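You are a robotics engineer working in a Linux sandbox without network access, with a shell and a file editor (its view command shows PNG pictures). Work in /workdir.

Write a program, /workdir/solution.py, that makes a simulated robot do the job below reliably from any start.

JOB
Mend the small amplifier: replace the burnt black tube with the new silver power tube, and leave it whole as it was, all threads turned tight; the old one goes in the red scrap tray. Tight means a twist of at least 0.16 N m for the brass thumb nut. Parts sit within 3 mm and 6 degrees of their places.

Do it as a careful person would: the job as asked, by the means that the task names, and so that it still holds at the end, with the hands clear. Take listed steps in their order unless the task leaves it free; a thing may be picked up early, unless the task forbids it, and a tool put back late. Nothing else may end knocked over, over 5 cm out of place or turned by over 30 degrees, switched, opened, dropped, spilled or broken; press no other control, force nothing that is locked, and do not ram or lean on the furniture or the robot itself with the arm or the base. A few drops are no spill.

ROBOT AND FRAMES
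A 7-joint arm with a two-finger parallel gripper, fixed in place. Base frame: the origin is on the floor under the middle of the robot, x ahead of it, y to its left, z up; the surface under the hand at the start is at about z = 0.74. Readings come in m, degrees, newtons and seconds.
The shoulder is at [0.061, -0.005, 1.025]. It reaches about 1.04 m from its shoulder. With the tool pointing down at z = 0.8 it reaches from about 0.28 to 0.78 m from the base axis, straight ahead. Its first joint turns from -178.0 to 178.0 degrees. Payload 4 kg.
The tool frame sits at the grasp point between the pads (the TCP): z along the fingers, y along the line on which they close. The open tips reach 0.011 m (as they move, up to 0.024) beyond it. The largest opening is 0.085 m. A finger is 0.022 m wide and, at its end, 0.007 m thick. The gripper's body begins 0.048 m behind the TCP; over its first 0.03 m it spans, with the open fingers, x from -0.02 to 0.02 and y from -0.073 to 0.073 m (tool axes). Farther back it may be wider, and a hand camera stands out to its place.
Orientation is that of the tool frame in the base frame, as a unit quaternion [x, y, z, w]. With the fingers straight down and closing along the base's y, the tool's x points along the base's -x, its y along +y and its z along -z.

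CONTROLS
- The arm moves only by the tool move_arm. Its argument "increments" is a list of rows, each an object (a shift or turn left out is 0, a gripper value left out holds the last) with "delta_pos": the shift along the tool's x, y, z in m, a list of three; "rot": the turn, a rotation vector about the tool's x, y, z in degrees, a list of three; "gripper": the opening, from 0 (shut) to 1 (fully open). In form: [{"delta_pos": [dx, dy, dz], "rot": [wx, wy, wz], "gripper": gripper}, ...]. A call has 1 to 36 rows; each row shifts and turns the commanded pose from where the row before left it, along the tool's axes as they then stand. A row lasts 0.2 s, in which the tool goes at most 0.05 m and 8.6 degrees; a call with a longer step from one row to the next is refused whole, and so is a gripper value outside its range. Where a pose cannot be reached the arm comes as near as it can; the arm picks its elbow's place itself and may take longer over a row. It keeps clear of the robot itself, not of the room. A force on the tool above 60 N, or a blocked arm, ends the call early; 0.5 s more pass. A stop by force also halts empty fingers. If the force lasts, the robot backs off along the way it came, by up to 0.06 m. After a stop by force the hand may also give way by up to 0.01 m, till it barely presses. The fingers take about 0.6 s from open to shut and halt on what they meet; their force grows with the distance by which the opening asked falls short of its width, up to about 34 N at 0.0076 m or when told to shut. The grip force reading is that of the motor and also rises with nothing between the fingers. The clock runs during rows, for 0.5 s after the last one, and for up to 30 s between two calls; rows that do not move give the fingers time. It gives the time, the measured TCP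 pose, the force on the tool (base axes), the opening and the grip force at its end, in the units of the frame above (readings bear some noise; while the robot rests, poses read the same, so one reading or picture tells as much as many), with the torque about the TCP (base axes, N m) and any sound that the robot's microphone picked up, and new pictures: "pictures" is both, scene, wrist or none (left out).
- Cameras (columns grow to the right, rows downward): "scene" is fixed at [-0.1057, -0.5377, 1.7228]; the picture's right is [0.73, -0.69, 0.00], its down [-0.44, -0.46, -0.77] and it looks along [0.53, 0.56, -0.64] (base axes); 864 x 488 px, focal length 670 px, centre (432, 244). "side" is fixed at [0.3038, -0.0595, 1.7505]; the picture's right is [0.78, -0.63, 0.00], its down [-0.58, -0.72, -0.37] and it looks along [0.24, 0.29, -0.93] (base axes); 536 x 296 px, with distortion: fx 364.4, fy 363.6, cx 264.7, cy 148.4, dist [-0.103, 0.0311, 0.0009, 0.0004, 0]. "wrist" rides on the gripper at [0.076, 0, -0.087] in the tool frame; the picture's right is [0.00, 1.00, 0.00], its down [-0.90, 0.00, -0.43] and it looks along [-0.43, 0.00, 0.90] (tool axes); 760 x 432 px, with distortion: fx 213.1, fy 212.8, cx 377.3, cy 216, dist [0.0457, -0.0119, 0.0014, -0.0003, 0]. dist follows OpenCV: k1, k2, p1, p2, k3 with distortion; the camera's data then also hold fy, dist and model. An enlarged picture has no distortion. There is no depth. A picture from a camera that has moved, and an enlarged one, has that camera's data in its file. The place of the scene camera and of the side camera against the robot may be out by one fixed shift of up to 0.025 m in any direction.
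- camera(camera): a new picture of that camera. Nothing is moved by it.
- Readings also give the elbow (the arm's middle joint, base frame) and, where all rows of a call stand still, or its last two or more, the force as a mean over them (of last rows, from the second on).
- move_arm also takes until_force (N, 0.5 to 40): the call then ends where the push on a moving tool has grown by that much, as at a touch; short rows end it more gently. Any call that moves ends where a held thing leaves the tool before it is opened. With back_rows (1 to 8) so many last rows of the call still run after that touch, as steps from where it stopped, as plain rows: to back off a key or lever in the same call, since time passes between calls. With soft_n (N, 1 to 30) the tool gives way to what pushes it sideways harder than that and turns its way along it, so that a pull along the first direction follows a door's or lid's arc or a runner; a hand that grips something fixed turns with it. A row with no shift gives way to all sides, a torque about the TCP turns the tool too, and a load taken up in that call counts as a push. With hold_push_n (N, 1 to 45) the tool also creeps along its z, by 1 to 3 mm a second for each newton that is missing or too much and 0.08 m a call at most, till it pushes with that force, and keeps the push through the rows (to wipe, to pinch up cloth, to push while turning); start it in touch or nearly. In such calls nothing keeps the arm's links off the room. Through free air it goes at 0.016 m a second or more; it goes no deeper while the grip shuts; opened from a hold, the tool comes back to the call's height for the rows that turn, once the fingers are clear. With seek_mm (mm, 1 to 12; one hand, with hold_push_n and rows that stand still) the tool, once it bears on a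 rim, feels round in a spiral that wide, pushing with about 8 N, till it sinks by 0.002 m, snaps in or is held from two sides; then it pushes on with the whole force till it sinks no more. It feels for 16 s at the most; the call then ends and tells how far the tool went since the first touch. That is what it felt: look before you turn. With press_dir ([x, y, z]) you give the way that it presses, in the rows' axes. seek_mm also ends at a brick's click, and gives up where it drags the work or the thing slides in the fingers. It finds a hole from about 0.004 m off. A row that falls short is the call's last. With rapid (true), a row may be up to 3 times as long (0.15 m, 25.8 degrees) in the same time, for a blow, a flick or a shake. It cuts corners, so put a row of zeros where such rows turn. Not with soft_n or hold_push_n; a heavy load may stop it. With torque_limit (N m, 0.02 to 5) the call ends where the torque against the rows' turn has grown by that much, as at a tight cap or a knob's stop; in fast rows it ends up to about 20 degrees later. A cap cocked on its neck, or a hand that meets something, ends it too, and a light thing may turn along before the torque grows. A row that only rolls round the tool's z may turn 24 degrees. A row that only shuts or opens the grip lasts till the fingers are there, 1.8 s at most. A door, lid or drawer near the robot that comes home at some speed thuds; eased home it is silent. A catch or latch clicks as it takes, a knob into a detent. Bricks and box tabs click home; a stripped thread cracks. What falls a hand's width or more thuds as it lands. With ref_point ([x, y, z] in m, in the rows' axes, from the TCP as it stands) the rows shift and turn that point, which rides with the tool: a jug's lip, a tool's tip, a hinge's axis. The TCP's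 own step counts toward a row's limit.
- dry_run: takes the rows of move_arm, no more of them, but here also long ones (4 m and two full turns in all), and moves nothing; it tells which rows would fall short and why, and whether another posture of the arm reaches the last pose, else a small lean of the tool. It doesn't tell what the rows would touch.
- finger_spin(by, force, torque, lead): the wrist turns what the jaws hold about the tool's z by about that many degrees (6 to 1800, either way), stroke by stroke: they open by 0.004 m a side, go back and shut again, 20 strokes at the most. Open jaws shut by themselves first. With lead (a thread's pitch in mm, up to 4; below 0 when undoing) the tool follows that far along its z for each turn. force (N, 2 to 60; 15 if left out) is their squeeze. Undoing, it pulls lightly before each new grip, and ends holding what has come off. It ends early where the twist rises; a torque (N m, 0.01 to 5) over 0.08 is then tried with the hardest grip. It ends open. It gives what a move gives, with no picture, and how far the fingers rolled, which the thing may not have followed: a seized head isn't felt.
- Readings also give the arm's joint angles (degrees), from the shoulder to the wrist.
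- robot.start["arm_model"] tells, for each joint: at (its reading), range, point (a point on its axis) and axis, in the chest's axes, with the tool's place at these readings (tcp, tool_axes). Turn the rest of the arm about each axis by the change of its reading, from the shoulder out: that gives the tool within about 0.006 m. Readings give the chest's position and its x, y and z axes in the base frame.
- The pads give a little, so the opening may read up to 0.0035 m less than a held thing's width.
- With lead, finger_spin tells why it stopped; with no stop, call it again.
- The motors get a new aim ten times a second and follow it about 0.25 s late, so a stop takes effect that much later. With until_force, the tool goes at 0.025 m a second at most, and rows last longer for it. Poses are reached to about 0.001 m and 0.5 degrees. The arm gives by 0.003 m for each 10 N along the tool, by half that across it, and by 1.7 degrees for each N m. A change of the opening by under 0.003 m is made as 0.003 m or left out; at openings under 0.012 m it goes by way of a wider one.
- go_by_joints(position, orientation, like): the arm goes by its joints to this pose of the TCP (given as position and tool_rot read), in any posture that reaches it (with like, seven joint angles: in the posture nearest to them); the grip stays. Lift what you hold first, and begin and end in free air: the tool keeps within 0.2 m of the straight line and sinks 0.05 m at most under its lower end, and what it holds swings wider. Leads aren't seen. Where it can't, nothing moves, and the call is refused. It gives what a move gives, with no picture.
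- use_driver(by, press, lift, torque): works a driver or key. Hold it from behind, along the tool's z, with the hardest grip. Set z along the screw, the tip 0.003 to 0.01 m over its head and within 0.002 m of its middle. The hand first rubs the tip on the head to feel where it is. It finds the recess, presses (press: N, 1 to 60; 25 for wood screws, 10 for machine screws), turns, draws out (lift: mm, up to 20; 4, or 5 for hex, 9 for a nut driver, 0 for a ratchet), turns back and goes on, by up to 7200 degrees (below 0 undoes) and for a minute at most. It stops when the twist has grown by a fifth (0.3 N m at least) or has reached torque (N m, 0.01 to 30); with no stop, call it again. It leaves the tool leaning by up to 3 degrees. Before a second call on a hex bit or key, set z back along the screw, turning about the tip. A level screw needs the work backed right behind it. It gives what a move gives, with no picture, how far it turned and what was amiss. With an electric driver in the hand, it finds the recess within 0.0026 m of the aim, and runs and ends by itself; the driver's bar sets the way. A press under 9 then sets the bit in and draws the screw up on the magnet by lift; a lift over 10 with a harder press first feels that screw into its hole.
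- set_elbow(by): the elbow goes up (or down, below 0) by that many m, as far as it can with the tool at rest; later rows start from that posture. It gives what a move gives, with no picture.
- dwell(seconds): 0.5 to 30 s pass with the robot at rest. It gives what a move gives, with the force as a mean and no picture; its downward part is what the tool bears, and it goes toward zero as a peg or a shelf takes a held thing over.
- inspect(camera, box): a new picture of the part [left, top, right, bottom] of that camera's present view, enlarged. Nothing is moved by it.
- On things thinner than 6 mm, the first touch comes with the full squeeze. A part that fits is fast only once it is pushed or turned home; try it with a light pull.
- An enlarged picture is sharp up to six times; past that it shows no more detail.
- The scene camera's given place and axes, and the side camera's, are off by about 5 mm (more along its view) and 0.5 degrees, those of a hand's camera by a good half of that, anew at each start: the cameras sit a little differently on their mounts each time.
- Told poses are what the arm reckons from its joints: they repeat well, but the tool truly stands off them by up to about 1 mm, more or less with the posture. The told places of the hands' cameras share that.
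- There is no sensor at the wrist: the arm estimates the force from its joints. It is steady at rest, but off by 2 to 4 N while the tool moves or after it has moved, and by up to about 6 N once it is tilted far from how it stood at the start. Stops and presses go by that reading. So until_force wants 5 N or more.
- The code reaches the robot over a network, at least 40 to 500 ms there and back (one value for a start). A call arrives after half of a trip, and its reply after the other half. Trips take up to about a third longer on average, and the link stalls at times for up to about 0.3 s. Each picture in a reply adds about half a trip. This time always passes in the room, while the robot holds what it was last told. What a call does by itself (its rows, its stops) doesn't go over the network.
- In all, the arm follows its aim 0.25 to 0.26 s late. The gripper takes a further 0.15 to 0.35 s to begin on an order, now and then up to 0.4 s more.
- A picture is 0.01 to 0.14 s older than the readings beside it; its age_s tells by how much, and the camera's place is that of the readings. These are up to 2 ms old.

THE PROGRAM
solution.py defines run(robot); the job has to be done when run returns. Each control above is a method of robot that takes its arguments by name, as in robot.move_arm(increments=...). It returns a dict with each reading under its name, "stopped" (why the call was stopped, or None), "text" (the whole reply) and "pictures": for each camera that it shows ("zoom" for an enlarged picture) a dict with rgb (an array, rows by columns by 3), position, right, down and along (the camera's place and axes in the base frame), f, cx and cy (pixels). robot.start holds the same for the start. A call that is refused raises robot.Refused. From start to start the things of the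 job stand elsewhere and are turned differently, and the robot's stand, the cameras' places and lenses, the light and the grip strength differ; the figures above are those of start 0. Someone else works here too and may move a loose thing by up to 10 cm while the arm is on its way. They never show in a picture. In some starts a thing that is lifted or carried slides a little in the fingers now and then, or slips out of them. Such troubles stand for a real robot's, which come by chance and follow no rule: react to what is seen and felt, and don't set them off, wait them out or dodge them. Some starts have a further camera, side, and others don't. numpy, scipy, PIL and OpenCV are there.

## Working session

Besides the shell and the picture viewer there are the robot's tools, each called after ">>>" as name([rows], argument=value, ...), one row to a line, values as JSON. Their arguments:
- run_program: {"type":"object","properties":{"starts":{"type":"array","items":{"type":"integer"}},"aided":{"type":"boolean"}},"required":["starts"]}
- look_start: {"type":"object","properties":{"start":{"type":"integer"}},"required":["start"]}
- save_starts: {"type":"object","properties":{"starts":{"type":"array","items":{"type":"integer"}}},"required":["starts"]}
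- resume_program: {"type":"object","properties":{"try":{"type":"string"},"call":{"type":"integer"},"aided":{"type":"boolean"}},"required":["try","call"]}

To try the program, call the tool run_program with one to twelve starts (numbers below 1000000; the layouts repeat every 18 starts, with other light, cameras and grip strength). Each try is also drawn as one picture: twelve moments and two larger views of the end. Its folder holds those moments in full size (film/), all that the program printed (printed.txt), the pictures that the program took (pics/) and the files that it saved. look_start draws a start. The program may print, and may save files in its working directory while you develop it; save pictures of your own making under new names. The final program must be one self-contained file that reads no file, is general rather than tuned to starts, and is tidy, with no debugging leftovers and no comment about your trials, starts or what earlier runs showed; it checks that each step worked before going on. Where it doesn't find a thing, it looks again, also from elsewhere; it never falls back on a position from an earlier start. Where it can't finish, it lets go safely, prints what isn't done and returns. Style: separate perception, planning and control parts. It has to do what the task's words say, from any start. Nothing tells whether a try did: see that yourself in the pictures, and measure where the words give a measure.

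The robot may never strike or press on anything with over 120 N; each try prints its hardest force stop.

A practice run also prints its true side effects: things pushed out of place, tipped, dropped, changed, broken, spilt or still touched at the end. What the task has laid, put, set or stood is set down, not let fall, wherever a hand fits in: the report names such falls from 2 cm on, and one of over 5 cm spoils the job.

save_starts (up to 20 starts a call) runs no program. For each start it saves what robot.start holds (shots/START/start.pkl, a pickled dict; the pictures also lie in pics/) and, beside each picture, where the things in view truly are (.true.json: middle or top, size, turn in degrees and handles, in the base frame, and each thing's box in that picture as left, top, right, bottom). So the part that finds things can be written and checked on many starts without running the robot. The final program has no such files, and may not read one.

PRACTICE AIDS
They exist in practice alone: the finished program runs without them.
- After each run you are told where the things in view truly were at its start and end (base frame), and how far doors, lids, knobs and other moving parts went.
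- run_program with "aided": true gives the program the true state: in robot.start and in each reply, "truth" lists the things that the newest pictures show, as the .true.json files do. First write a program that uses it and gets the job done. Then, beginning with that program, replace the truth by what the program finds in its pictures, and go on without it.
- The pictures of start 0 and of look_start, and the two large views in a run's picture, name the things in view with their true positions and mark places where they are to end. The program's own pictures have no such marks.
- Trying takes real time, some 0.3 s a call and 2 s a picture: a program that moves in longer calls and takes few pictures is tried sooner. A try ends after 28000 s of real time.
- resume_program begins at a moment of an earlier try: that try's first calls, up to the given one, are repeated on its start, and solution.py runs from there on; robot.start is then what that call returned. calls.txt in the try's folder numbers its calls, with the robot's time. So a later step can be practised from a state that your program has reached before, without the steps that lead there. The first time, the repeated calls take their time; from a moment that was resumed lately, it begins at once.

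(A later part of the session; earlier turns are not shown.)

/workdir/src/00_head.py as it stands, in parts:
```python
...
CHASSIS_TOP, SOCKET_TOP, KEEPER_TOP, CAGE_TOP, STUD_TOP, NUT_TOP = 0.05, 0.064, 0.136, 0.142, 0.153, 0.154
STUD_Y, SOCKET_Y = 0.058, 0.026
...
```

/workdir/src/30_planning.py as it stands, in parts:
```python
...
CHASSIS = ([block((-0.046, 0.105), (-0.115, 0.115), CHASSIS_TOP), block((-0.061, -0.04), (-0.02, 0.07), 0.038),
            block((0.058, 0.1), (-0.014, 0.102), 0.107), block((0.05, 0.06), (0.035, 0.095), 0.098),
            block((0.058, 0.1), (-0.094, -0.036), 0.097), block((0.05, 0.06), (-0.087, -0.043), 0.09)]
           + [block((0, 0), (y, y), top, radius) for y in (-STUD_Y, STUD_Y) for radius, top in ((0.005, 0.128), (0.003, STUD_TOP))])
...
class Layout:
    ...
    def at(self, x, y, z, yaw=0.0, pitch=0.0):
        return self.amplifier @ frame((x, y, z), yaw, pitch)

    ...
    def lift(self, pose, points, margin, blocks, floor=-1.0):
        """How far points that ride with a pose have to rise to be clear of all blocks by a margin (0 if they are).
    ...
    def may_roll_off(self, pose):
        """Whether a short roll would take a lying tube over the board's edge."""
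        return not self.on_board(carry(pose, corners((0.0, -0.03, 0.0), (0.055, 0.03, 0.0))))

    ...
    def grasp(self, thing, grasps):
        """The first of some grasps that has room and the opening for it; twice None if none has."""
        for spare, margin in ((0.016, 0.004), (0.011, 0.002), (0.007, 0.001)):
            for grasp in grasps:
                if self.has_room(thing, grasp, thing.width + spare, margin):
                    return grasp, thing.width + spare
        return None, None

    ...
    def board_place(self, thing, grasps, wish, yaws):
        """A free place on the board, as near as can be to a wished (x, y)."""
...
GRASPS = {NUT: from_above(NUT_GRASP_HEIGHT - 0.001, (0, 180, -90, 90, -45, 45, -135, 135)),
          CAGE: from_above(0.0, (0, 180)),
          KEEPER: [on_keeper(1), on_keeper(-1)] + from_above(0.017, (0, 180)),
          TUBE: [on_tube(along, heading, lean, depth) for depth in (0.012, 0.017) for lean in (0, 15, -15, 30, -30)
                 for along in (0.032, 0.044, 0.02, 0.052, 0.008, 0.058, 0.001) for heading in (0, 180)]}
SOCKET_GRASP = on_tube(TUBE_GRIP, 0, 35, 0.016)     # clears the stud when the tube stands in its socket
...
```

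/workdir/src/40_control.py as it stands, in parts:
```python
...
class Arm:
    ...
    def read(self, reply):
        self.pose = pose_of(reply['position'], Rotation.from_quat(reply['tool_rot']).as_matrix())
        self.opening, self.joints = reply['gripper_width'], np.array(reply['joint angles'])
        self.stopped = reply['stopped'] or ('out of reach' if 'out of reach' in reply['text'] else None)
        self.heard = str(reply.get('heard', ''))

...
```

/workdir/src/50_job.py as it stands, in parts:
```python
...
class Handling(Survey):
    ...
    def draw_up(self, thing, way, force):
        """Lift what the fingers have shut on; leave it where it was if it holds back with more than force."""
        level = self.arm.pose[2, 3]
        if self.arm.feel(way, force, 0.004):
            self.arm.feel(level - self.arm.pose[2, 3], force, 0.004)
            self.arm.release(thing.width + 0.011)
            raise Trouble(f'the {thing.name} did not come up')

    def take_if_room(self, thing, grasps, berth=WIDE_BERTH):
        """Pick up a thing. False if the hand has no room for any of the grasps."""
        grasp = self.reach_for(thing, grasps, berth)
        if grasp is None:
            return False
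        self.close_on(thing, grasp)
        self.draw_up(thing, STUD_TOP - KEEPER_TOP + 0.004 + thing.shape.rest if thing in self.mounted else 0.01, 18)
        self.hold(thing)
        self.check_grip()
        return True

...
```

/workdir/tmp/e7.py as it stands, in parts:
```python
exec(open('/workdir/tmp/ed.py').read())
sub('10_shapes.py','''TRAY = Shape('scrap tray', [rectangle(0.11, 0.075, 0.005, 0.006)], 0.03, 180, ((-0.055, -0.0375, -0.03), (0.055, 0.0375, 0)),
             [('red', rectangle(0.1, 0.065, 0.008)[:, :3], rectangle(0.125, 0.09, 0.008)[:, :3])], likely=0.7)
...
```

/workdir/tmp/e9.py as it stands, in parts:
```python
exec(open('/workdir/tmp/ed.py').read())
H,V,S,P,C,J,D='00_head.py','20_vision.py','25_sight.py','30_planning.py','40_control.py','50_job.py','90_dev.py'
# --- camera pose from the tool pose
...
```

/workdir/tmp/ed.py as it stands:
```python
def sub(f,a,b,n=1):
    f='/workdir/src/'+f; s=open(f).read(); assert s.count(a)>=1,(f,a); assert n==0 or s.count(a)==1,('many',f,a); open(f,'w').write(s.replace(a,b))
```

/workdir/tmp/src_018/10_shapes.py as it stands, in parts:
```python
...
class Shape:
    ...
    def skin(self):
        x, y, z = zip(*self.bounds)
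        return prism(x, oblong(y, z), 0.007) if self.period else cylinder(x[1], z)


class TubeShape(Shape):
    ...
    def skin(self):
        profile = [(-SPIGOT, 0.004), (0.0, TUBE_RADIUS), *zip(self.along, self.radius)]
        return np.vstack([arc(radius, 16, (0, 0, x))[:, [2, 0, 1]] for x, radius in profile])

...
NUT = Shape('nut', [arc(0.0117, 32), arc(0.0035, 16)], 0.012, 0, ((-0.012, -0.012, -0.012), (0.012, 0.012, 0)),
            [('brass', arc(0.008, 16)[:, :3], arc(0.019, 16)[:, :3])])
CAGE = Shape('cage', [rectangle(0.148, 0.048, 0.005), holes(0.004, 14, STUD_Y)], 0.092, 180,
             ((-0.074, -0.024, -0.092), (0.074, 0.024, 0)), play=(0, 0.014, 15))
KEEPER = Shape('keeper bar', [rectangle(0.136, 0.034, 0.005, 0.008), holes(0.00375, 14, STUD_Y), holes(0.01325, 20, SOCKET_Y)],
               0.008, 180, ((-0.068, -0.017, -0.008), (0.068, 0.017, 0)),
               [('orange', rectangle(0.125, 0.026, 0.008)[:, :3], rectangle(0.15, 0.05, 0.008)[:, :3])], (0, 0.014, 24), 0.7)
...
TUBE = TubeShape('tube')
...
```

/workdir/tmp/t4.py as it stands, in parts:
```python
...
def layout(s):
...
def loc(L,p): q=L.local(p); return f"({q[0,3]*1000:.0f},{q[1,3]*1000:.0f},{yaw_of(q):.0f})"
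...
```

```bash
cd /workdir; cat src/30_planning.py
```

```text
# ======================================================================================
# Planning
# ======================================================================================

class Thing:
    """A loose thing. pose is None while its place is unknown; width is what the fingers read on it."""

    def __init__(self, name, shape, width=None):
        self.name, self.shape, self.width = name, shape, width
        self.pose = self.last_pose = None
        self.skin = shape.skin()


class Kinematics:
    """The arm with its elbow up."""

    def __init__(self, start):
        model = start['arm_model']
        self.zero, self.limits = np.array(model['at']), np.array(model['range'])
        self.points, self.axes = np.array(model['point']), np.array(model['axis'])
        self.tool = pose_of(model['tcp'], Rotation.from_matrix(np.array(model['tool_axes']).T).as_matrix())
        self.chest = pose_of(start['chest position'], np.array(start['chest axes']).T)
        self.shoulder = spot(self.chest, *self.points[0, :2], self.points[1, 2])
        self.wrist = np.linalg.norm(self.points[5] - self.tool[:3, 3])
        self.upper, self.fore = np.linalg.norm(np.diff(self.points[[1, 3, 5]], axis=0), axis=1)

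    def forward(self, joints):
        pose, points, axes = self.chest, [], []
        for point, axis, angle in zip(self.points, self.axes, np.radians(joints - self.zero)):
            points.append(spot(pose, *point))
            axes.append(pose[:3, :3] @ axis)
            turn = cv2.Rodrigues(axis * angle)[0]
            pose = pose @ pose_of(point - turn @ point, turn)
        return pose @ self.tool, np.array(points), np.array(axes)

    def bearing(self, point):
        return np.degrees(np.arctan2(*(point - self.shoulder)[1::-1]))

    def heading(self, pose, roll=0.0):
        """A pose's heading, unwrapped so that the last joint is as near to roll as can be."""
        middle = self.bearing(pose[:3, 3]) - 180.0 + roll
        return middle + wrap(stance_of(pose)[0] - middle)

    def slack(self, pose):
        """How much farther the wrist could be from the shoulder."""
        return self.upper + self.fore - np.linalg.norm(spot(pose, 0, 0, -self.wrist) - self.shoulder)

    def bend(self, pose):
        """The angle between the forearm and the tool."""
        line = spot(pose, 0, 0, -self.wrist) - self.shoulder
        length, level = np.linalg.norm(line), np.linalg.norm(line[:2])
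        dip = np.arccos(min((self.fore ** 2 + length ** 2 - self.upper ** 2) / (2 * self.fore * length), 1)) - np.arctan2(line[2], level)
        return np.degrees(np.arccos(np.r_[line[:2] / level * np.cos(dip), -np.sin(dip)] @ pose[:3, 2]))

    def within_span(self, pose, spare=0.0):
        return self.slack(pose) > 0.01 + 0.003 * spare and self.bend(pose) < self.limits[5, 1] - 6 - spare

    def solve(self, pose, spare=0.0):
        """Joint angles for a pose, or None where it is out of comfortable reach; spare is more room for the wrist's joints."""
        if not self.within_span(pose):
            return None
        bearing = self.bearing(spot(pose, 0, 0, -self.wrist))
        joints = np.array([bearing, 35, 0, 75, 0, 70, 180 + self.heading(pose) - bearing])
        for _ in range(40):
            reached, points, axes = self.forward(joints)
            error = np.r_[pose[:3, 3] - reached[:3, 3], 0.3 * cv2.Rodrigues(pose[:3, :3] @ reached[:3, :3].T)[0].ravel()]
            jacobian = np.vstack([np.cross(axes, reached[:3, 3] - points).T, 0.3 * axes.T])[:, [0, 1, 3, 4, 5, 6]]
            change = np.linalg.solve(jacobian.T @ jacobian + 1e-5 * np.eye(6), jacobian.T @ error)
            joints += np.insert(np.degrees(change) * min(1.0, 0.4 / (np.abs(change).max() + 1e-9)), 2, 0.0)
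            if np.linalg.norm(error) < 2e-4:
                room = np.minimum(joints - self.limits[:, 0], self.limits[:, 1] - joints)
                return joints if (room > (5, 5, 5, 5, 20 + spare, 5, 20 + spare)).all() else None
        return None


@functools.lru_cache(maxsize=64)
def hand_skin(opening):
    front, back = hand_parts(opening)
    return np.vstack([prism(*part, 0.007) for part in front] + [prism(*part, 0.02) for part in back])


class Block(NamedTuple):
    """An upright obstacle in the amplifier's frame. Its outline lies by radius around a rectangle."""
    middle: np.ndarray
    axes: np.ndarray
    half: np.ndarray
    radius: float
    top: float

    def distance(self, points):
        beyond = np.abs((points[:, :2] - self.middle) @ self.axes) - self.half
        return np.linalg.norm(np.maximum(beyond, 0), axis=1) - self.radius


def block(x, y, top, radius=0.0):
    return Block(np.array([np.mean(x), np.mean(y)]), np.eye(2), np.array([np.ptp(x), np.ptp(y)]) / 2, radius, top)


def plane(top):
    return block((-2, 2), (-2, 2), top)


GROUND = [block(BOARD_X, BOARD_Y, 0.0), plane(-BOARD_THICKNESS)]
CHASSIS = ([block((-0.046, 0.105), (-0.115, 0.115), CHASSIS_TOP), block((-0.061, -0.04), (-0.02, 0.07), 0.038),
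            block((0.058, 0.1), (-0.014, 0.102), 0.107), block((0.05, 0.06), (0.035, 0.095), 0.098),
            block((0.058, 0.1), (-0.094, -0.036), 0.097), block((0.05, 0.06), (-0.087, -0.043), 0.09)]
           + [block((0, 0), (y, y), top, radius) for y in (-STUD_Y, STUD_Y) for radius, top in ((0.005, 0.128), (0.003, STUD_TOP))])
# Room left for the bottles, the tool tray and the leaning card beyond the board's edges.
SURROUNDINGS = ([block((-0.16, 0.2), (0.275, 0.45), 0.1), block((-0.5, 0.5), (0.45, 0.8), 0.5), block((-0.18, 0.3), (-0.7, -0.318), 0.024)]
                + [block((0.17 + 0.55 * z, 0.5), (-0.25, 0.21), z + 0.03) for z in np.arange(0, 0.27, 0.03)])
LANES = block((-0.06, 0.06), (-0.3, 0.3), 0.2)      # where the hand leans to pull a tube: no place for the cage
LOW_THINGS = plane(0.032)                           # the hand crosses above whatever may lie on the board


class Layout:
    """The amplifier's frame and the loose things, as a height map for the hand and its load."""

    def __init__(self, kinematics):
        self.kinematics, self.amplifier, self.things = kinematics, None, []

    def at(self, x, y, z, yaw=0.0, pitch=0.0):
        return self.amplifier @ frame((x, y, z), yaw, pitch)

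    def tool_at(self, x, y, z, heading, lean=0.0):
        return self.amplifier @ tool_pose((x, y, z), heading, lean)

    def local(self, pose):
        return np.linalg.inv(self.amplifier) @ pose

    # ---- the height map ----

    def block_of(self, thing):
        pose = self.local(thing.pose)
        points, upright = carry(pose, corners(*thing.shape.bounds)), abs(pose[2, 0]) > 0.7
        if upright or not thing.shape.period:
            return Block(pose[:2, 3], np.eye(2), np.zeros(2), thing.shape.bounds[1][1], points[:, 2].max())
        axes = frame(yaw=yaw_of(pose))[:2, :2]
        return Block(points[:, :2].mean(axis=0), axes, np.ptp(points[:, :2] @ axes, axis=0) / 2, 0.0, points[:, 2].max())

    def blocks(self, without=None):
        return CHASSIS + SURROUNDINGS + [self.block_of(thing) for thing in self.things if thing.pose is not None and thing is not without]

    def walls(self, tray):
        solid = self.block_of(tray)
        return [solid._replace(middle=solid.middle + solid.axes @ (side * (solid.half - 0.0015)), half=np.where(side, 0.0015, solid.half))
                for side in np.vstack([np.eye(2), -np.eye(2)])]

    def lift(self, pose, points, margin, blocks, floor=-1.0):
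        """How far points that ride with a pose have to rise to be clear of all blocks by a margin (0 if they are).

        Blocks that end below floor need no margin above them.
        """
        points = carry(self.local(pose), points)
        points, lift = points[points[:, 2].argsort()], 0.0
        for obstacle in blocks:
            top = obstacle.top + (margin if obstacle.top > floor else 0.0)
            low = points[:np.searchsorted(points[:, 2], top - lift)]
            over = obstacle.distance(low) <= margin
            if over.any():
                lift = top - low[over.argmax(), 2]
        return lift

    def underside(self, thing, pose):
        """A level just above the lowest point of a thing."""
        return carry(self.local(pose), thing.skin)[:, 2].min() + 0.003

    def rests(self, thing, pose):
        """Whether a thing could lie like this, on something and within nothing else."""
        local = self.local(pose)
        spine = carry(local, np.linspace(*thing.shape.bounds, 7)[1:-1] * (1, 0, 0))
        level = max(obstacle.top for obstacle in GROUND + self.blocks(without=thing) if obstacle.distance(spine).min() <= 0)
        return abs(local[2, 3] - thing.shape.rest - level) < BOARD_THICKNESS + 0.002

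    def may_roll_off(self, pose):
        """Whether a short roll would take a lying tube over the board's edge."""
        return not self.on_board(carry(pose, corners((0.0, -0.03, 0.0), (0.055, 0.03, 0.0))))

    def on_board(self, points, margin=0.0):
        points, (low, high) = carry(self.local(np.eye(4)), points)[:, :2], np.transpose([BOARD_X, BOARD_Y])
        return bool((points > low + margin).all() and (points < high - margin).all())

    def in_view(self, eye, thing, pose):
        """Whether nothing that is known hides a thing."""
        ray = np.linspace(spot(pose, *np.mean(thing.shape.bounds, axis=0)[:2], 0.004), eye, 80)
        return not self.lift(np.eye(4), ray, 0.0, self.blocks(without=thing))

    def settled(self, tube, pose):
        """How a tube lies at a spot on the board or over its edge: with its weight as low as can be."""
        middle, poses = spot(pose, TUBE_MIDDLE, 0, 0), []
        ground = [obstacle for obstacle in GROUND + CHASSIS if obstacle.top < self.local(pose)[2, 3]]
        for pitch in np.arange(-10, 10.1, 0.5):
            sunk = frame((*middle[:2], BENCH_LEVEL), yaw_of(pose), pitch)
            poses.append(raised(sunk, self.lift(sunk @ frame((-TUBE_MIDDLE, 0, 0)), tube.skin, 0.0, ground)))
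        return min(poses, key=lambda lying: lying[2, 3]) @ frame((-TUBE_MIDDLE, 0, 0))

    # ---- ways ----

    def path(self, start, roll, end, points, margin):
        """Poses from start to end: straight up, across at the least safe height, straight down.

        roll is the last joint's angle at the start. The hand stands upright for a wide turn.
        """
        stances = [(self.kinematics.heading(start, roll), stance_of(start)[1]), (self.kinematics.heading(end), stance_of(end)[1])]
        (first, _), (last, _) = stances
        if abs(last - first) > 45:
            stances[1:1] = [(first + np.sign(last - first) * 15, 0.0), (last - np.sign(last - first) * 15, 0.0)]
        turned = np.r_[0, np.cumsum(np.linalg.norm(np.diff(stances, axis=0), axis=1) + 1e-6)]
        count = int(max(np.linalg.norm((end - start)[:2, 3]) / 0.015, turned[-1] / 7)) + 1
        poses = [tool_pose((1 - share) * start[:3, 3] + share * end[:3, 3],
                           *(np.interp(share * turned[-1], turned, angles) for angles in zip(*stances)))
                 for share in np.linspace(0, 1, count + 1)]
        poses[0], poses[-1] = start, end
        for _ in range(3):
            poses = self.arched(poses, points, margin)
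            if all(self.kinematics.within_span(pose) for pose in poses[1:-1]):
                break
            poses[1:-1] = [self.within_reach(pose) for pose in poses[1:-1]]
        return [*poses, end]

    def arched(self, poses, points, margin):
        """Poses raised into one smooth arch that clears all blocks."""
        blocks = self.blocks() + [LOW_THINGS]
        needed = np.pad([pose[2, 3] + self.lift(pose, points, margin, blocks) for pose in poses], 2, mode='edge')
        needed = np.max([needed[k:k + len(poses)] for k in range(5)], axis=0)
        heights = np.minimum(np.maximum.accumulate(needed), np.maximum.accumulate(needed[::-1])[::-1])
        ramp = 0.012 * np.arange(len(poses))
        for order in (slice(None), slice(None, None, -1)):
            heights[order] = np.maximum.accumulate(heights[order] + ramp) - ramp
        return [raised(pose, height - pose[2, 3]) for pose, height in zip(poses, heights)]

    def within_reach(self, pose):
        """A pose drawn toward the robot as far as needed."""
        inward = -pose[:3, 3] * (1, 1, 0) / np.linalg.norm(pose[:2, 3])
        nearer = (shifted(pose, inward * distance) for distance in np.arange(0, 0.4, 0.004))
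        return next((near for near in nearer if self.kinematics.within_span(near, 1.0)), pose)

    # ---- grasps and places ----

    def fits(self, tool, opening, margin, blocks, floor=-1.0, spare=0.0):
        """Whether the hand can come down to a pose from above."""
        return (self.kinematics.within_span(raised(tool, 0.03)) and not self.lift(tool, hand_skin(round(opening, 3)), margin, blocks, floor)
                and self.kinematics.solve(tool, spare) is not None)

    def has_room(self, thing, grasp, opening, margin=0.0):
        return self.fits(thing.pose @ grasp, opening, margin, GROUND + self.blocks(without=thing), self.underside(thing, thing.pose))

    def grasp(self, thing, grasps):
        """The first of some grasps that has room and the opening for it; twice None if none has."""
        for spare, margin in ((0.016, 0.004), (0.011, 0.002), (0.007, 0.001)):
            for grasp in grasps:
                if self.has_room(thing, grasp, thing.width + spare, margin):
                    return grasp, thing.width + spare
        return None, None

    def is_free(self, thing, pose, grasps, margin):
        """Whether there is room at a pose for a thing and for the hand in each of some grasps."""
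        floor = self.underside(thing, pose)
        blocks = [obstacle for obstacle in self.blocks(without=thing) if obstacle.top > floor]
        return (not self.lift(pose, thing.skin, margin, blocks + [LANES] * (thing.shape is CAGE))
                and all(self.fits(pose @ grasp, thing.width + 0.02, 0.7 * margin, blocks, spare=2000 * margin) for grasp in grasps))

    def board_place(self, thing, grasps, wish, yaws):
        """A free place on the board, as near as can be to a wished (x, y)."""
        spots = itertools.product(*(np.arange(low + 0.03, high, 0.02) for low, high in (BOARD_X, BOARD_Y)), range(len(yaws)))
        spots = sorted(spots, key=lambda place: np.hypot(*np.subtract(place[:2], wish)) + 0.01 * place[2])
        for margin in (0.013, 0.006):
            for x, y, turn in spots:
                pose = self.at(x, y, thing.shape.rest, yaws[turn])
                safe = self.on_board(carry(pose, thing.skin), 0.008) and not (thing.shape is TUBE and self.may_roll_off(pose))
                if safe and self.is_free(thing, pose, grasps, margin):
                    return pose
        raise Trouble(f'there is no room on the board for the {thing.name}')

    def ledge_place(self, keeper, grip, side):
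        """The keeper bar on a front corner of the chassis, with the end that is held over the edge; or None."""
        grasp = np.linalg.inv(grip)
        for yaw in (-90, 90):
            pose = self.at(-0.028, side * 0.105, CHASSIS_TOP + KEEPER.rest, yaw - 10 * side)
            if side * self.local(pose @ grasp)[1, 3] > 0.13 and self.is_free(keeper, pose, [grasp], 0.004):
                return pose
        return None

    def socket_place(self, tube, grip, side):
        """A tube's pose in a socket, turned so that the leaning hand has room and is well within reach."""
        blocks, best = self.blocks(without=tube), []
        for swing in range(-25, 26, 5):
            pose = self.at(0, side * SOCKET_Y, SOCKET_TOP, swing - 90 * side, -90)
            tool = pose @ np.linalg.inv(grip)
            margin = next((m for m in (0.005, 0.003, 0.001) if self.fits(tool, tube.width + SOCKET_SPARE, m, blocks)), None)
            if margin and self.kinematics.within_span(raised(tool, 0.11)):
                best.append((abs(swing) - 4000 * margin + 1000 * max(0.05 - self.kinematics.slack(tool), 0), swing, pose))
        if not best:
            raise Trouble('the hand has no room at the socket')
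        return min(best)[2]

    def tray_place(self, tube, grip, tray):
        """A pose for the held tube on the tray's floor, as nearly level and lengthwise as the hand allows."""
        blocks, walls, opening = self.blocks(without=tray), self.walls(tray), round(tube.width + TRAY_SPARE, 3)
        floor = tray.pose[2, 3] - TRAY.rest + TRAY_FLOOR
        options = itertools.product((0, 180), range(-32, 33, 8), range(-24, 17, 8), (0, -0.005, 0.005), (0, -0.006, 0.006))
        options = sorted(options, key=lambda o: abs(o[1]) + 1.5 * abs(o[2] + 4) + 1000 * (abs(o[3]) + abs(o[4])))
        for margin in (0.008, 0.003):
            for end, swing, tilt, along, across in options:
                pose = tray.pose @ frame((along, across, 0), end + swing, tilt) @ frame(((SPIGOT - TUBE_LENGTH) / 2, 0, 0))
                pose = raised(pose, floor - carry(pose, tube.skin)[:, 2].min())
                tool = pose @ np.linalg.inv(grip)
                if (self.kinematics.within_span(tool) and not self.lift(pose, tube.skin, margin / 2, walls)
                        and not self.lift(tool, hand_skin(opening), margin / 8, walls) and self.fits(tool, opening, margin, blocks)):
                    return pose
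        raise Trouble('the hand does not fit into the scrap tray')


def from_above(height, headings):
    return [tool_pose((0, 0, height), heading) for heading in headings]


def on_tube(along, heading, lean, depth):
    """A tube between the finger tips, its axis by depth beyond the TCP."""
    return tool_pose((along, 0, 0), heading, lean) @ frame((0, 0, -depth))


def on_keeper(side):
    """The keeper bar deep between the fingers, by its end on one side of the amplifier."""
    return tool_pose((-side * 0.032, 0, 0.005), 90 - 90 * side)


# Grasps are tool poses in the thing's frame, the best first.
NUT_GRASP_HEIGHT = 0.0145
GRASPS = {NUT: from_above(NUT_GRASP_HEIGHT - 0.001, (0, 180, -90, 90, -45, 45, -135, 135)),
          CAGE: from_above(0.0, (0, 180)),
          KEEPER: [on_keeper(1), on_keeper(-1)] + from_above(0.017, (0, 180)),
          TUBE: [on_tube(along, heading, lean, depth) for depth in (0.012, 0.017) for lean in (0, 15, -15, 30, -30)
                 for along in (0.032, 0.044, 0.02, 0.052, 0.008, 0.058, 0.001) for heading in (0, 180)]}
SOCKET_GRASP = on_tube(TUBE_GRIP, 0, 35, 0.016)     # clears the stud when the tube stands in its socket
SOCKET_SPARE, TRAY_SPARE = 0.011, 0.005             # how much wider than a tube the fingers open there
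```

```bash
cd /workdir; cat src/40_control.py src/90_dev.py; cat tmp/t4.py
```

```text
# ======================================================================================
# Control
# ======================================================================================

class Arm:
    """Moves the hand through poses. aim is where the hand was last sent, pose where it is."""

    def __init__(self, robot):
        self.robot = robot
        self.read(robot.start)
        self.aim = self.pose

    def read(self, reply):
        self.pose = pose_of(reply['position'], Rotation.from_quat(reply['tool_rot']).as_matrix())
        self.opening, self.joints = reply['gripper_width'], np.array(reply['joint angles'])
        self.stopped = reply['stopped'] or ('out of reach' if 'out of reach' in reply['text'] else None)
        self.heard = str(reply.get('heard', ''))

    def follow(self, poses, pace=0.035, turn=8.0, **options):
        """Go through poses, or set the opening where a number stands among them. False if stopped early."""
        rows, aims = [], [self.aim]
        for target in poses:
            if np.isscalar(target):
                rows.append({'gripper': float(np.clip(target / FULL_OPENING, 0, 1))})
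                aims.append(aims[-1])
                continue
            start, step = aims[-1], step_between(aims[-1], target)
            count = max(1, int(np.ceil(max(np.linalg.norm(step[:3]) / pace, np.linalg.norm(step[3:]) / turn) - 1e-6)))
            for index in range(1, count + 1):
                aims.append(start @ motion(step * index / count))
                row = step_between(*aims[-2:])
                rows.append({'delta_pos': row[:3].tolist(), 'rot': row[3:].tolist()})
        for chunk in np.array_split(np.arange(len(rows)), (len(rows) + 35) // 36):
            self.read(self.robot.move_arm(increments=[rows[index] for index in chunk], **options))
            if self.stopped:
                self.aim = self.pose
                if 'left the tool' in self.stopped:
                    raise Trouble('the load slipped out of the fingers')
                return False
        self.aim = aims[-1]
        return True

    def move(self, poses, **options):
        """Like follow, in free air: a stop is trouble."""
        if not self.follow(poses, **options):
            raise Trouble(f'the arm was stopped: {self.stopped}')

    def rest(self):
        self.read(self.robot.dwell(seconds=1.0))
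        self.aim = self.pose

    def shut(self):
        self.follow([0.0])

    def release(self, opening):
        """Open the fingers; the robot then holds the hand where it stands."""
        self.follow([opening])
        self.aim = self.pose

    def correct(self, target, gain=1.0):
        """Go to a target, taking out a share of the error that friction has left."""
        self.aim = self.aim @ motion(gain * step_between(self.aim, self.pose))
        self.move([target], pace=0.01)

    def home_in(self, target, points, tolerance=0.0005):
        """Sink the last millimetres to a target until points (tool frame) are sideways on their marks."""
        for index, height in enumerate(2 * (0.0045, 0.003, 0.0015, 0.0)):
            self.correct(raised(target, height), 0.4 if index else 0.8)
            miss = np.linalg.norm((carry(self.pose, points) - carry(target, points))[:, :2], axis=1).max()
            if height < 0.002 and miss < tolerance:
                break

    def feel(self, distance, force, pace=0.002):
        """Go straight up by distance (down, if below 0) until the push grows by force. True if it did."""
        start = self.aim
        if self.follow([raised(start, distance)], pace=pace, until_force=force):
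            return False
        self.aim = raised(start, self.pose[2, 3] - start[2, 3])
        return True

    def go_by_joints(self, pose, joints):
        quaternion = Rotation.from_matrix(pose[:3, :3]).as_quat()
        self.read(self.robot.go_by_joints(position=pose[:3, 3].tolist(), orientation=quaternion.tolist(), like=joints.tolist()))
        self.aim = self.pose

    def raise_elbow(self):
        if abs(self.joints[2]) > 35:
            self.read(self.robot.set_elbow(by=0.3))
            self.aim = self.pose

    def seek(self, force):
        """Feel round for a hole below the held thing, which bears on its rim, and push it in."""
        self.read(self.robot.move_arm(increments=[{}] * 3, hold_push_n=force, seek_mm=5, press_dir=(-self.pose[2, :3]).tolist()))
        self.aim = self.pose

    def spin_tight(self, torque):
        """Turn the nut between the fingers until it resists with torque. True if it did."""
        self.read(self.robot.finger_spin(by=720, force=30, torque=torque, lead=PITCH * 1000))
        self.aim = self.pose
        return 'torque asked' in str(self.stopped)


class Camera:
    """Takes pictures with the hand camera. mount is its pose in the tool frame."""

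    def __init__(self, robot, arm):
        self.robot, self.arm = robot, arm
        self.lens = Picture(robot.start['pictures']['wrist'])
        self.mount = self.told_mount = np.linalg.inv(arm.pose) @ self.lens.pose

    def picture(self, data):
        return HandPicture(data, self.arm.pose, self.mount, self.arm.opening)

    def wide(self):
        return self.picture(self.robot.camera(camera='wrist')['pictures']['wrist'])

    def close(self, points, border=0.012):
        """An enlarged picture of some points with a border around them."""
        around = (points[:, None] + border * np.vstack([np.eye(3)[:2], -np.eye(3)[:2]])).reshape(-1, 3)
        pixels = np.clip(self.lens.project(around, self.arm.pose @ self.mount), 0, self.lens.size)
        half = self.lens.size / 2 * np.clip((np.ptp(pixels, axis=0) / self.lens.size).max(), 1 / 6, 1)
        middle = np.clip((pixels.min(axis=0) + pixels.max(axis=0)) / 2, half, self.lens.size - half)
        box = np.rint(np.r_[middle - half, middle + half]).astype(int).tolist()
        return self.picture(self.robot.inspect(camera='wrist', box=box)['pictures']['zoom'])

    def of(self, shape, pose, border=0.012):
        return self.close(carry(pose, shape.outline(UP)[:, :3]), border)



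# ---------------- development only ----------------
import pickle, time, base64, zlib, traceback
np.set_printoptions(precision=1, suppress=True, linewidth=250)
DEV = dict(stop_after=99, state=None, truth=True)
#CONFIG
LOG = dict(events=[], calls=0, pics=0, job=None, truth=[], clock=0)
SHAPES = {s.name: s for s in (NUT, CAGE, KEEPER, TRAY, STAND, TUBE, STUD, LID)}

def _loc(p):
    L = LOG['job'].layout
    q = L.local(p) if L.amplifier is not None else p
    return q
def _fmt(p):
    q = _loc(p); return f"{q[:3, 3] * 1000} yaw {yaw_of(q):.1f} el {np.degrees(np.arcsin(np.clip(q[2, 0], -1, 1))):.1f}"

def _watch(truth):
    j = LOG['job']; seen = LOG.setdefault('seen', {}); tool = j.arm.pose
    for t in truth:
        if 'centre' not in t: continue
        c = np.array(t['centre']); inhand = spot(np.linalg.inv(tool), *c)
        if j.held and TN[j.held.shape.name] in t['name'] and np.linalg.norm(inhand) < 0.07 and ('cage' in t['name']) == (j.held.shape is CAGE) and ('keeper' in t['name']) == (j.held.shape is KEEPER):
            last = LOG.get('inhand')
            if last and last[0] is j.held and 0.0025 < np.linalg.norm(inhand - last[1]) < 0.03 and LOG['calls'] - last[2] < 12:
                print('    !!SLIDE', t['name'], (inhand - last[1]) * 1000, 'now', inhand * 1000, 'tilt', t.get('tilt'), 'yaw', t['yaw']); LOG.setdefault('notes', []).append(f"slide {j.held.name}@{LOG['calls']}")
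            LOG['inhand'] = (j.held, inhand, LOG['calls']); seen.pop(t['name'], None)
        else:
            old = seen.setdefault(t['name'], [])
            if old and 'nut' not in t['name'] and not ('silver' in t['name'] and abs(c[2] - 0.84) < 0.002) and len(old) >= (2 if 'silver' in t['name'] and LOG['step'] > 6 else 1) and min(np.linalg.norm(c - o) for o in old) > 0.015:
                print('    !!MOVED', t['name'], _loc(frame(c))[:3, 3] * 1000, 'was', [_loc(frame(o))[:3, 3] * 1000 for o in old]); LOG.setdefault('notes', []).append(f"moved {t['name'][-10:]}@{LOG['calls']}")
            old[:] = [o for o in old if np.linalg.norm(c - o) > 0.015] + [c]
    if not j.held: LOG['inhand'] = None

class Spy:
    def __init__(s, r): s.r = r; s.start = r.start; s.Refused = r.Refused
    def __getattr__(s, name):
        def call(**kw):
            LOG['calls'] += 1
            rep = getattr(s.r, name)(**kw)
            LOG['clock'] = rep.get('clock', LOG['clock'])
            if 'truth' in rep and name in ('inspect', 'camera'): LOG['truth'] = rep['truth']; _watch(rep['truth'])
            if name in ('inspect', 'camera'):
                for d in rep['pictures'].values(): d['n'] = LOG['calls']
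            else:
                p = pose_of(rep['position'], Rotation.from_quat(rep['tool_rot']).as_matrix()); q = _loc(p); h, l = stance_of(q)
                o = {k: v for k, v in kw.items() if k in ('until_force', 'torque', 'by')}
                print(f"  [{LOG['calls']}] {name[:9]} {len(kw.get('increments', []))} {o or ''} t={rep['clock']:.0f} p={q[:3, 3] * 1000} h={h:.1f} l={l:.1f} w={rep['gripper_width'] * 1000:.1f} F={np.array(rep['force'])} Tz={rep['wrist_torque'][2]} j={np.array(rep['joint angles']).astype(int)}",
                      ('STOP ' + str(rep['stopped'])[:110]) if rep['stopped'] else '', ('HEARD ' + str(rep['heard'])) if rep.get('heard') else '')
                for l in rep['text'].split('\n'):
                    if name != 'set_elbow' and ('short' in l or 'reach' in l or 'left' in l or 'slip' in l): print('      TEXT', l[:300])
                if rep.get('heard'): LOG.setdefault('notes', []).append(f"{str(rep['heard'])[:20]}@{LOG['calls']}")
                if name == 'finger_spin': print('      ', rep['text'].split('\n')[0][:300], [l[:200] for l in rep['text'].split('\n') if 'roll' in l])
            return rep
        return call

_pinit = HandPicture.__init__
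def _init(self, data, tool, mount, opening):
    _pinit(self, data, tool, mount, opening); self.n = data.get('n', 0); self.mount = mount; self.opening = opening
HandPicture.__init__ = _init
TN = {'nut': 'nut', 'cage': 'cage', 'keeper bar': 'keeper', 'tube': 'tube', 'scrap tray': 'scrap tray', 'cage with its nuts': 'cage'}
def _truth(shape, pose):
    c = spot(pose, *np.mean(shape.bounds, axis=0)) if shape.bounds else spot(pose, 0, 0, 0.096 - NUT_TOP)
    T = [t for t in LOG['truth'] if shape.name in TN and TN[shape.name] in t['name'] and 'centre' in t and not (shape.name == 'tube' and 'cage' in t['name'])]
    if not T: return ''
    t = min(T, key=lambda t: np.linalg.norm(t['centre'] - c))
    return f" TRUE d={_loc(frame(c))[:3, 3] * 1000 - _loc(frame(t['centre']))[:3, 3] * 1000} yaw {t['yaw']} tilt {t.get('tilt')}"
def _wrap(name):
    f = globals()[name]
    def g(picture, shape, *a, **k):
        t0 = time.process_time(); pose, score = f(picture, shape, *a, **k)
        extra = f" moved {step_between(a[0], pose) * [1e3, 1e3, 1e3, 1, 1, 1]}" if name != 'find_around' else ''
        print(f"    <{picture.n}> {name} {shape.name} s={score:.2f} " + ('' if pose is None else _fmt(pose) + extra + _truth(shape, pose)) + f" cpu {time.process_time() - t0:.1f}")
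        LOG['events'].append(dict(f=name, n=picture.n, shape=shape.name, args=[x for x in a if not callable(x)], pose=pose, score=score, mount=picture.mount, opening=picture.opening,
                                  truth=LOG['truth'], amp=LOG['job'].layout.amplifier, tool=LOG['job'].arm.pose, step=LOG.get('step')))
        return pose, score
    globals()[name] = g
for _n in ('find_near', 'find_around', 'find_in_fingers'): _wrap(_n)
_cal = calibrate
def calibrate(s, m0, a):
    m, A, miss = _cal(s, m0, a); print('    calib', len(s), step_between(m0, m) * [1e3, 1e3, 1e3, 10, 10, 10], A[:3, 3] * 1000, round(yaw_of(A), 2), 'miss', round(miss * 1000, 2)); return m, A, miss
_gb = dome_brightness
def dome_brightness(p, t):
    b = _gb(p, t); print('    brightness', b); return b

_cs = covered_share
def covered_share(p, t):
    b = _cs(p, t); print(f'    <{p.n}> covered', round(b, 2)); return b

def _state(j):
    T = j.layout.things
    return dict(mount=j.camera.mount, amp=j.layout.amplifier, things=[(t.name, t.pose) for t in T], last=[t.last_pose for t in T], mounted=[T.index(t) for t in j.mounted], aim=j.arm.aim,
                plain={k: v for k, v in vars(j).items() if k in ('burnt_side', 'grip')}, held=T.index(j.held) if j.held else None)
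def _restore(j, s):
    T = j.layout.things; j.camera.mount, j.layout.amplifier = s['mount'], s['amp']; vars(j).update(s['plain']); j.arm.aim = s['aim']
    for t, (n, p) in zip(T, s['things']): t.name, t.pose = n, p
    j.mounted = {T[i] for i in s['mounted']}; j.held = None if s['held'] is None else T[s['held']]

def run(robot):
    spy = Spy(robot); first = 0; st = DEV['state'] and pickle.loads(zlib.decompress(base64.b64decode(DEV['state'])))
    if st:
        spy.start = dict(st['start']); spy.start.update(robot.dwell(seconds=0.5)); spy.start['pictures'] = {'wrist': robot.camera(camera='wrist')['pictures']['wrist']}
        LOG['calls'] = st['calls'] + 2; first = st['index']
    job = LOG['job'] = Job(spy); states = []; summary = []
    if st: _restore(job, st)
    keep = {k: spy.start[k] for k in ('arm_model', 'chest position', 'chest axes')}
    try:
        for index, (title, step) in list(enumerate(job.steps()))[first:]:
            if index > DEV['stop_after']: break
            print(f"== {index} {title} (after call {LOG['calls']})"); LOG['step'] = index
            states.append(dict(_state(job), index=index, calls=LOG['calls'], start=keep))
            def counted(step=step):
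                try: step()
                except Trouble as t: summary.append(f"{index}:{str(t)[:70]}"); raise
            if not job.attempt(title, counted): summary.append('GAVE UP'); break
        else: summary.append('FINISHED')
        states.append(dict(_state(job), index=index, calls=LOG['calls'], start=keep))
    except Exception:
        traceback.print_exc(file=__import__('sys').stdout); summary.append('CRASH')
    finally:
        pickle.dump(dict(events=LOG['events'], states=states), open('log.pkl', 'wb'))
    print('\n' * 40 + ' ' * 3000); print('SUMMARY', summary, LOG.get('notes', ''), 't', LOG['clock'], 'calls', LOG['calls'], 'burnt', job.burnt_side)
exec(open('/workdir/tmp/dv.py').read())
def layout(s):
    S=pickle.load(open(f'shots/{s}/start.pkl','rb'))
    T=json.load(open(f'shots/{s}/pics/000_scene.true.json'))['things']; g=lambda n:[t for t in T if t['name']==n][0]
    L=Layout(Kinematics(S)); cg=g('tube cage'); L.amplifier=frame([*cg['centre'][:2],.747],cg['yaw']+90)
    def th(n,sh,w,p): t=Thing(n,sh,w); t.pose=p; L.things.append(t); return t
    tray=th('tray',TRAY,None,frame([*g('scrap')['top'][:2],.777],g('scrap')['yaw']))
    new=th('new',TUBE,.0295,frame(g('silver power tube')['centre'],g('silver power tube')['yaw'])@frame((-.0295,0,0)))
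    new.pose=L.settled(new,new.pose)
    return L,th,tray,new
def loc(L,p): q=L.local(p); return f"({q[0,3]*1000:.0f},{q[1,3]*1000:.0f},{yaw_of(q):.0f})"
if __name__=='__main__':
  for s in range(18):
    L,th,tray,new=layout(s); t0=time.time(); out=f'{s} tray{loc(L,tray.pose)} '
    tubes=[th('t',TUBE,.0295,L.at(0,sg*SOCKET_Y,SOCKET_TOP,-90*sg,-90)) for sg in (1,-1)]
    cage=th('cage',CAGE,.048,None); cage.pose=L.board_place(cage,GRASPS[CAGE][:1],(-.13,.17),(-90,0,180,90)); out+='cage'+loc(L,cage.pose)
    k=th('k',KEEPER,.0335,None)
    for sg,t in zip((1,-1),tubes):
        k.pose=L.at(0,0,KEEPER_TOP,-90); g,o=L.grasp(k,[on_keeper(-sg)]); out+=f' | o={o}'
        k.pose=L.ledge_place(k,np.linalg.inv(on_keeper(-sg)),-sg); out+=' NOLEDGE' if k.pose is None else f' ledge {L.grasp(k,GRASPS[KEEPER])[1]} {np.allclose(L.grasp(k,GRASPS[KEEPER])[0],on_keeper(-sg))}'
        try: p=L.socket_place(t,np.linalg.inv(SOCKET_GRASP),sg); out+=f" sw {wrap(stance_of(L.local(p@SOCKET_GRASP))[0]+90*sg):.0f}"
        except Trouble: out+=' NOSOCKET'
    try:
        p=L.tray_place(tubes[0],np.linalg.inv(SOCKET_GRASP),tray); d=np.linalg.inv(tray.pose)@p; out+=f" | tray yaw {yaw_of(d):.0f} tilt {np.degrees(np.arcsin(d[2,0])):.0f} "
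    except Trouble as e: out+='NOTRAY '
    g,o=L.grasp(new,GRASPS[TUBE]); out+=f"lean {L.grasp(new,[SOCKET_GRASP])[1]} vert {o} "
    if o: out+=loc(L,L.board_place(new,[g,SOCKET_GRASP],(-.11,-.12),(180,-135,135,-90,90)))
    print(out.replace('000000000000','').replace('999999999999',''),round(time.time()-t0,1))
```

```bash
cd /workdir; cat tmp/dv.py; cat tmp/ed.py; cat build.py; cat > tmp/t5.py <<'EOF'
exec(open('/workdir/tmp/t4.py').read().split("if __name__")[0])
for s in range(18):
    L,th,tray,new=layout(s); t0=time.time(); out=f'{s} tray{loc(L,tray.pose)} tube{loc(L,new.pose)} roll={L.may_roll_off(new.pose)} '
    tubes=[th('t',TUBE,.0295,L.at(0,sg*SOCKET_Y,SOCKET_TOP,-90*sg,-90)) for sg in (1,-1)]
    cage=th('cage',CAGE,.048,L.at(0,0,CAGE_TOP,-90))
    gs=[SOCKET_GRASP,*GRASPS[TUBE]]
    g,o=L.grasp(new,gs)
    out+=f"grasp {None if g is None else [i for i,x in enumerate(gs) if x is g][0]} o={o} "
    if g is not None:
        try:
            p=L.board_place(new,[g,SOCKET_GRASP],(-.09,-.12),(180,-135,135,-90,90,0)); out+=loc(L,p)
            if L.may_roll_off(new.pose): new.pose=p
        except Trouble as e: out+='NOPLACE'
    cage.pose=None
    cage.pose=L.board_place(cage,GRASPS[CAGE][:1],(-.13,.17),(-90,0,180,90)); out+=' cage'+loc(L,cage.pose)
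    out+=f" lean {L.grasp(new,[SOCKET_GRASP])[1]}"
    print(out,round(time.time()-t0,1))
EOF
python3 tmp/t5.py
```

```text
import json,glob,sys,time,pickle
import numpy as np, cv2
np.set_printoptions(precision=2,suppress=True,linewidth=220)
for f in sorted(glob.glob('/workdir/src/[0-7]*.py')): exec(compile(open(f).read(),f,'exec'))
def data(path):
    c=json.load(open(path[:-4]+'.json')); c['rgb']=cv2.imread(path)[:,:,::-1].copy(); return c
def draw(pic,items,label='',crop=None,mask=True):
    im=pic.image.astype(np.uint8)[:,:,::-1].copy()
    im=(255*(im/255.)**0.7).astype(np.uint8)
    if mask:
        cs,_=cv2.findContours(pic.clear,cv2.RETR_LIST,cv2.CHAIN_APPROX_NONE); cv2.drawContours(im,cs,-1,(255,0,0),1)
    K=2; im=cv2.resize(im,None,fx=K,fy=K,interpolation=cv2.INTER_CUBIC); allp=[]
    for k,(sh,pose) in enumerate(items):
        px,_=pic.trace(pic.outline(sh,pose),pose); allp.append(px)
        for p in px: cv2.circle(im,tuple(int(v) for v in np.rint((p+.5)*K-.5)),2,[(0,255,0),(255,0,255),(0,255,255)][k%3],-1)
    if crop:
        p=np.vstack(allp)*K; c=(p.min(0)+p.max(0))/2; r=np.ptp(p,axis=0).max()*.5*crop+10
        M=np.array([[240/r,0,240-c[0]*240/r],[0,240/r,240-c[1]*240/r]]); im=cv2.warpAffine(im,M,(480,480),flags=cv2.INTER_AREA)
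    for i,l in enumerate(label.split('\n')): cv2.putText(im,l,(4,16+18*i),0,0.55,(0,0,0),3); cv2.putText(im,l,(4,16+18*i),0,0.55,(0,255,255),1)
    return im
def sheet(ims,cols,w,out='/workdir/tmp/a.png'):
    ims=[cv2.resize(i,(w,int(i.shape[0]*w/i.shape[1])),interpolation=cv2.INTER_AREA) for i in ims]
    H=max(i.shape[0] for i in ims); ims=[np.pad(i,((0,H-i.shape[0]),(0,0),(0,0))) for i in ims]
    while len(ims)%cols: ims.append(np.zeros_like(ims[0]))
    cv2.imwrite(out,np.vstack([np.hstack(ims[j:j+cols]) for j in range(0,len(ims),cols)]))
SH={s.name:s for s in (NUT,CAGE,KEEPER,TRAY,STAND,TUBE,STUD,LID)}
def runlog(run):
    d=f'/workdir/runs/{run}'; L=pickle.load(open(glob.glob(d+'/**/log.pkl',recursive=True)[0],'rb'))
    pics=sorted(f for f in glob.glob(d+'/pics/*.png') if not f.split('/')[-1].startswith('000'))
    ns=[int(l.split()[0]) for l in open(d+'/calls.txt') if l.split() and l.split()[0].isdigit() and l.split()[-1] in('inspect','camera')]
    L['pic']=dict(zip(ns[-len(pics):],pics)); return L
CAMERA=np.array([[0.0,-0.902,-0.432,0.076],[1.0,0,0,0],[0,-0.432,0.902,-0.087],[0,0,0,1.0]]); CAMERA[:3,:3]=Rotation.from_matrix(CAMERA[:3,:3]).as_matrix()
def evpic(L,e):
    d=data(L['pic'][e['n']])
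    if np.linalg.norm(e['mount'][:3,3])<0.03: return HandPicture(d,Picture(d).pose@np.linalg.inv(CAMERA),CAMERA@e['mount'],e['opening'])
    return HandPicture(d,e['tool'],e['mount'],e['opening'])
def evdraw(L,e,crop=1.6,extra=()):
    return draw(evpic(L,e),[(SH[e['shape']],e['pose'])]+list(extra),f"{e['n']} {e['shape']} {e['score']:.2f}",crop)
def sub(f,a,b,n=1):
    f='/workdir/src/'+f; s=open(f).read(); assert s.count(a)>=1,(f,a); assert n==0 or s.count(a)==1,('many',f,a); open(f,'w').write(s.replace(a,b))
import sys,glob,pickle,zlib,base64
src=''.join(open(f).read() for f in sorted(glob.glob('/workdir/src/[0-7]*.py')))
if len(sys.argv)>1:
    dev=open('/workdir/src/90_dev.py').read(); cfg=''
    for a in sys.argv[2:]:
        k,v=a.split('=',1)
        if k=='resume':
            run,i=v.split(':'); st=[s for s in pickle.load(open(glob.glob(f'/workdir/runs/{run}/**/log.pkl',recursive=True)[0],'rb'))['states'] if s['index']==int(i)][0]
            cfg+=f"DEV['state']={base64.b64encode(zlib.compress(pickle.dumps(st)))!r}\n"; print('resume call',st['calls'])
        elif k=='extra': dev+=open(v).read()
        else: cfg+=f"DEV['{k}']={v}\n"
    src+=dev.replace('#CONFIG',cfg)
compile(src,'solution.py','exec'); open('/workdir/solution.py','w').write(src); print(len(src.split('\n')),'lines')
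0 tray(-140,-65,135) tube(-100,-258,160) roll=True grasp 1 o=0.0455 (-30,-190,180) cage(-130,170,-90) lean 0.0455 2.1
1 tray(59,-211,-90) tube(-35,-239,174) roll=False grasp 0 o=0.0455 (-90,-110,-135) cage(-130,170,-90) lean 0.0455 0.2
2 tray(-13,-225,109) tube(-100,-188,155) roll=False grasp 0 o=0.0455 (-90,50,180) cage(-130,170,-90) lean 0.0455 5.5
3 tray(60,-210,-90) tube(-172,-96,-81) roll=True grasp 1 o=0.0455 (-10,-150,-135) cage(-130,170,-90) lean 0.0455 3.9
4 tray(-25,-239,74) tube(-128,17,-78) roll=False grasp 0 o=0.0455 (-90,-110,180) cage(-130,170,-90) lean 0.0455 0.1
5 tray(16,-207,146) tube(-140,-60,3) roll=False grasp 14 o=0.0455 (-90,-210,-135) cage(-130,170,-90) lean None 21.5
6 tray(60,-210,-90) tube(-174,-228,78) roll=True grasp 1 o=0.0455 (-90,-190,135) cage(-130,170,-90) lean 0.0455 3.0
7 tray(4,-173,0) tube(-89,-62,153) roll=False grasp 3 o=0.0455 (-90,-190,135) cage(-130,170,-90) lean None 2.7
8 tray(60,-210,-90) tube(-151,-174,28) roll=False grasp 1 o=0.0455 (-30,-150,-135) cage(-130,170,-90) lean 0.0455 1.9
9 tray(60,-210,-90) tube(-166,-15,-10) roll=False grasp 2 o=0.0455 (-10,-170,-135) cage(-130,170,-90) lean None 3.6
10 tray(-150,-66,96) tube(-127,-233,-49) roll=True grasp 2 o=0.0455 (-30,-150,-135) cage(-130,170,-90) lean 0.0455 1.2
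11 tray(21,-187,-1) tube(-128,-221,-54) roll=True grasp 2 o=0.0455 (-70,-190,-135) cage(-130,170,-90) lean 0.0455 2.1
12 tray(-31,-218,-136) tube(-129,-212,124) roll=True grasp 1 o=0.0455 (130,-170,-135) cage(-130,170,-90) lean 0.0455 9.4
13 tray(-27,-260,178) tube(-125,-129,-15) roll=False grasp 2 o=0.0455 (-90,-110,-135) cage(-130,170,-90) lean None 0.2
14 tray(0,-233,-80) tube(-181,-195,41) roll=True grasp 0 o=0.0455 (-90,-130,-135) cage(-130,170,-90) lean 0.0455 0.3
15 tray(60,-210,-90) tube(-41,-193,-49) roll=False grasp 1 o=0.0455 (-70,-150,-135) cage(-130,170,-90) lean None 1.0
16 tray(0,-233,-34) tube(-148,-225,117) roll=True grasp 1 o=0.0455 (130,-170,-135) cage(-130,170,-90) lean 0.0455 10.0
17 tray(-8,-216,91) tube(-121,5,-46) roll=False grasp 5 o=0.0455 (-70,-130,180) cage(-130,170,-90) lean None 0.3
```

```bash
cd /workdir; cat > tmp/e10.py <<'EOF'
exec(open('/workdir/tmp/ed.py').read())
sub('50_job.py',"self.draw_up(thing, STUD_TOP - KEEPER_TOP + 0.004 + thing.shape.rest if thing in self.mounted else 0.01, 18)",
 "self.draw_up(thing, max(0.01, self.layout.lift(thing.pose, thing.skin, 0.004, CHASSIS)), 18)")
sub('10_shapes.py',"play=(0, 0.014, 15))","play=(0, 0.016, 15))")
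sub('90_dev.py',"    j.mounted = {T[i]","    for t, p in zip(T, s['last']): t.last_pose = p\n    j.mounted = {T[i]")
sub('90_dev.py',"LOG['step'] > 6","LOG['step'] > 7")
EOF
python3 tmp/e10.py; cat > tmp/t6.py <<'EOF'
exec(open('/workdir/tmp/t4.py').read().split("if __name__")[0])
L,th,tray,new=layout(0)
for sh,p in ((CAGE,L.at(0,0,CAGE_TOP,-90)),(KEEPER,L.at(0,0,KEEPER_TOP,-90)),(KEEPER,L.at(-.028,.105,.058,-100)),(NUT,L.at(0,.028,NUT_TOP)),(NUT,L.at(0,.058,.16)),(TUBE,new.pose)):
    print(sh.name,L.lift(p,sh.skin(),.004,CHASSIS))
EOF
python3 tmp/t6.py; python3 build.py dev
```

```text
cage 0.10699999999999998
keeper bar 0.028999999999999998
keeper bar 0.003999999999999955
nut 0.0
nut 0.0
tube 0.0
1832 lines
```

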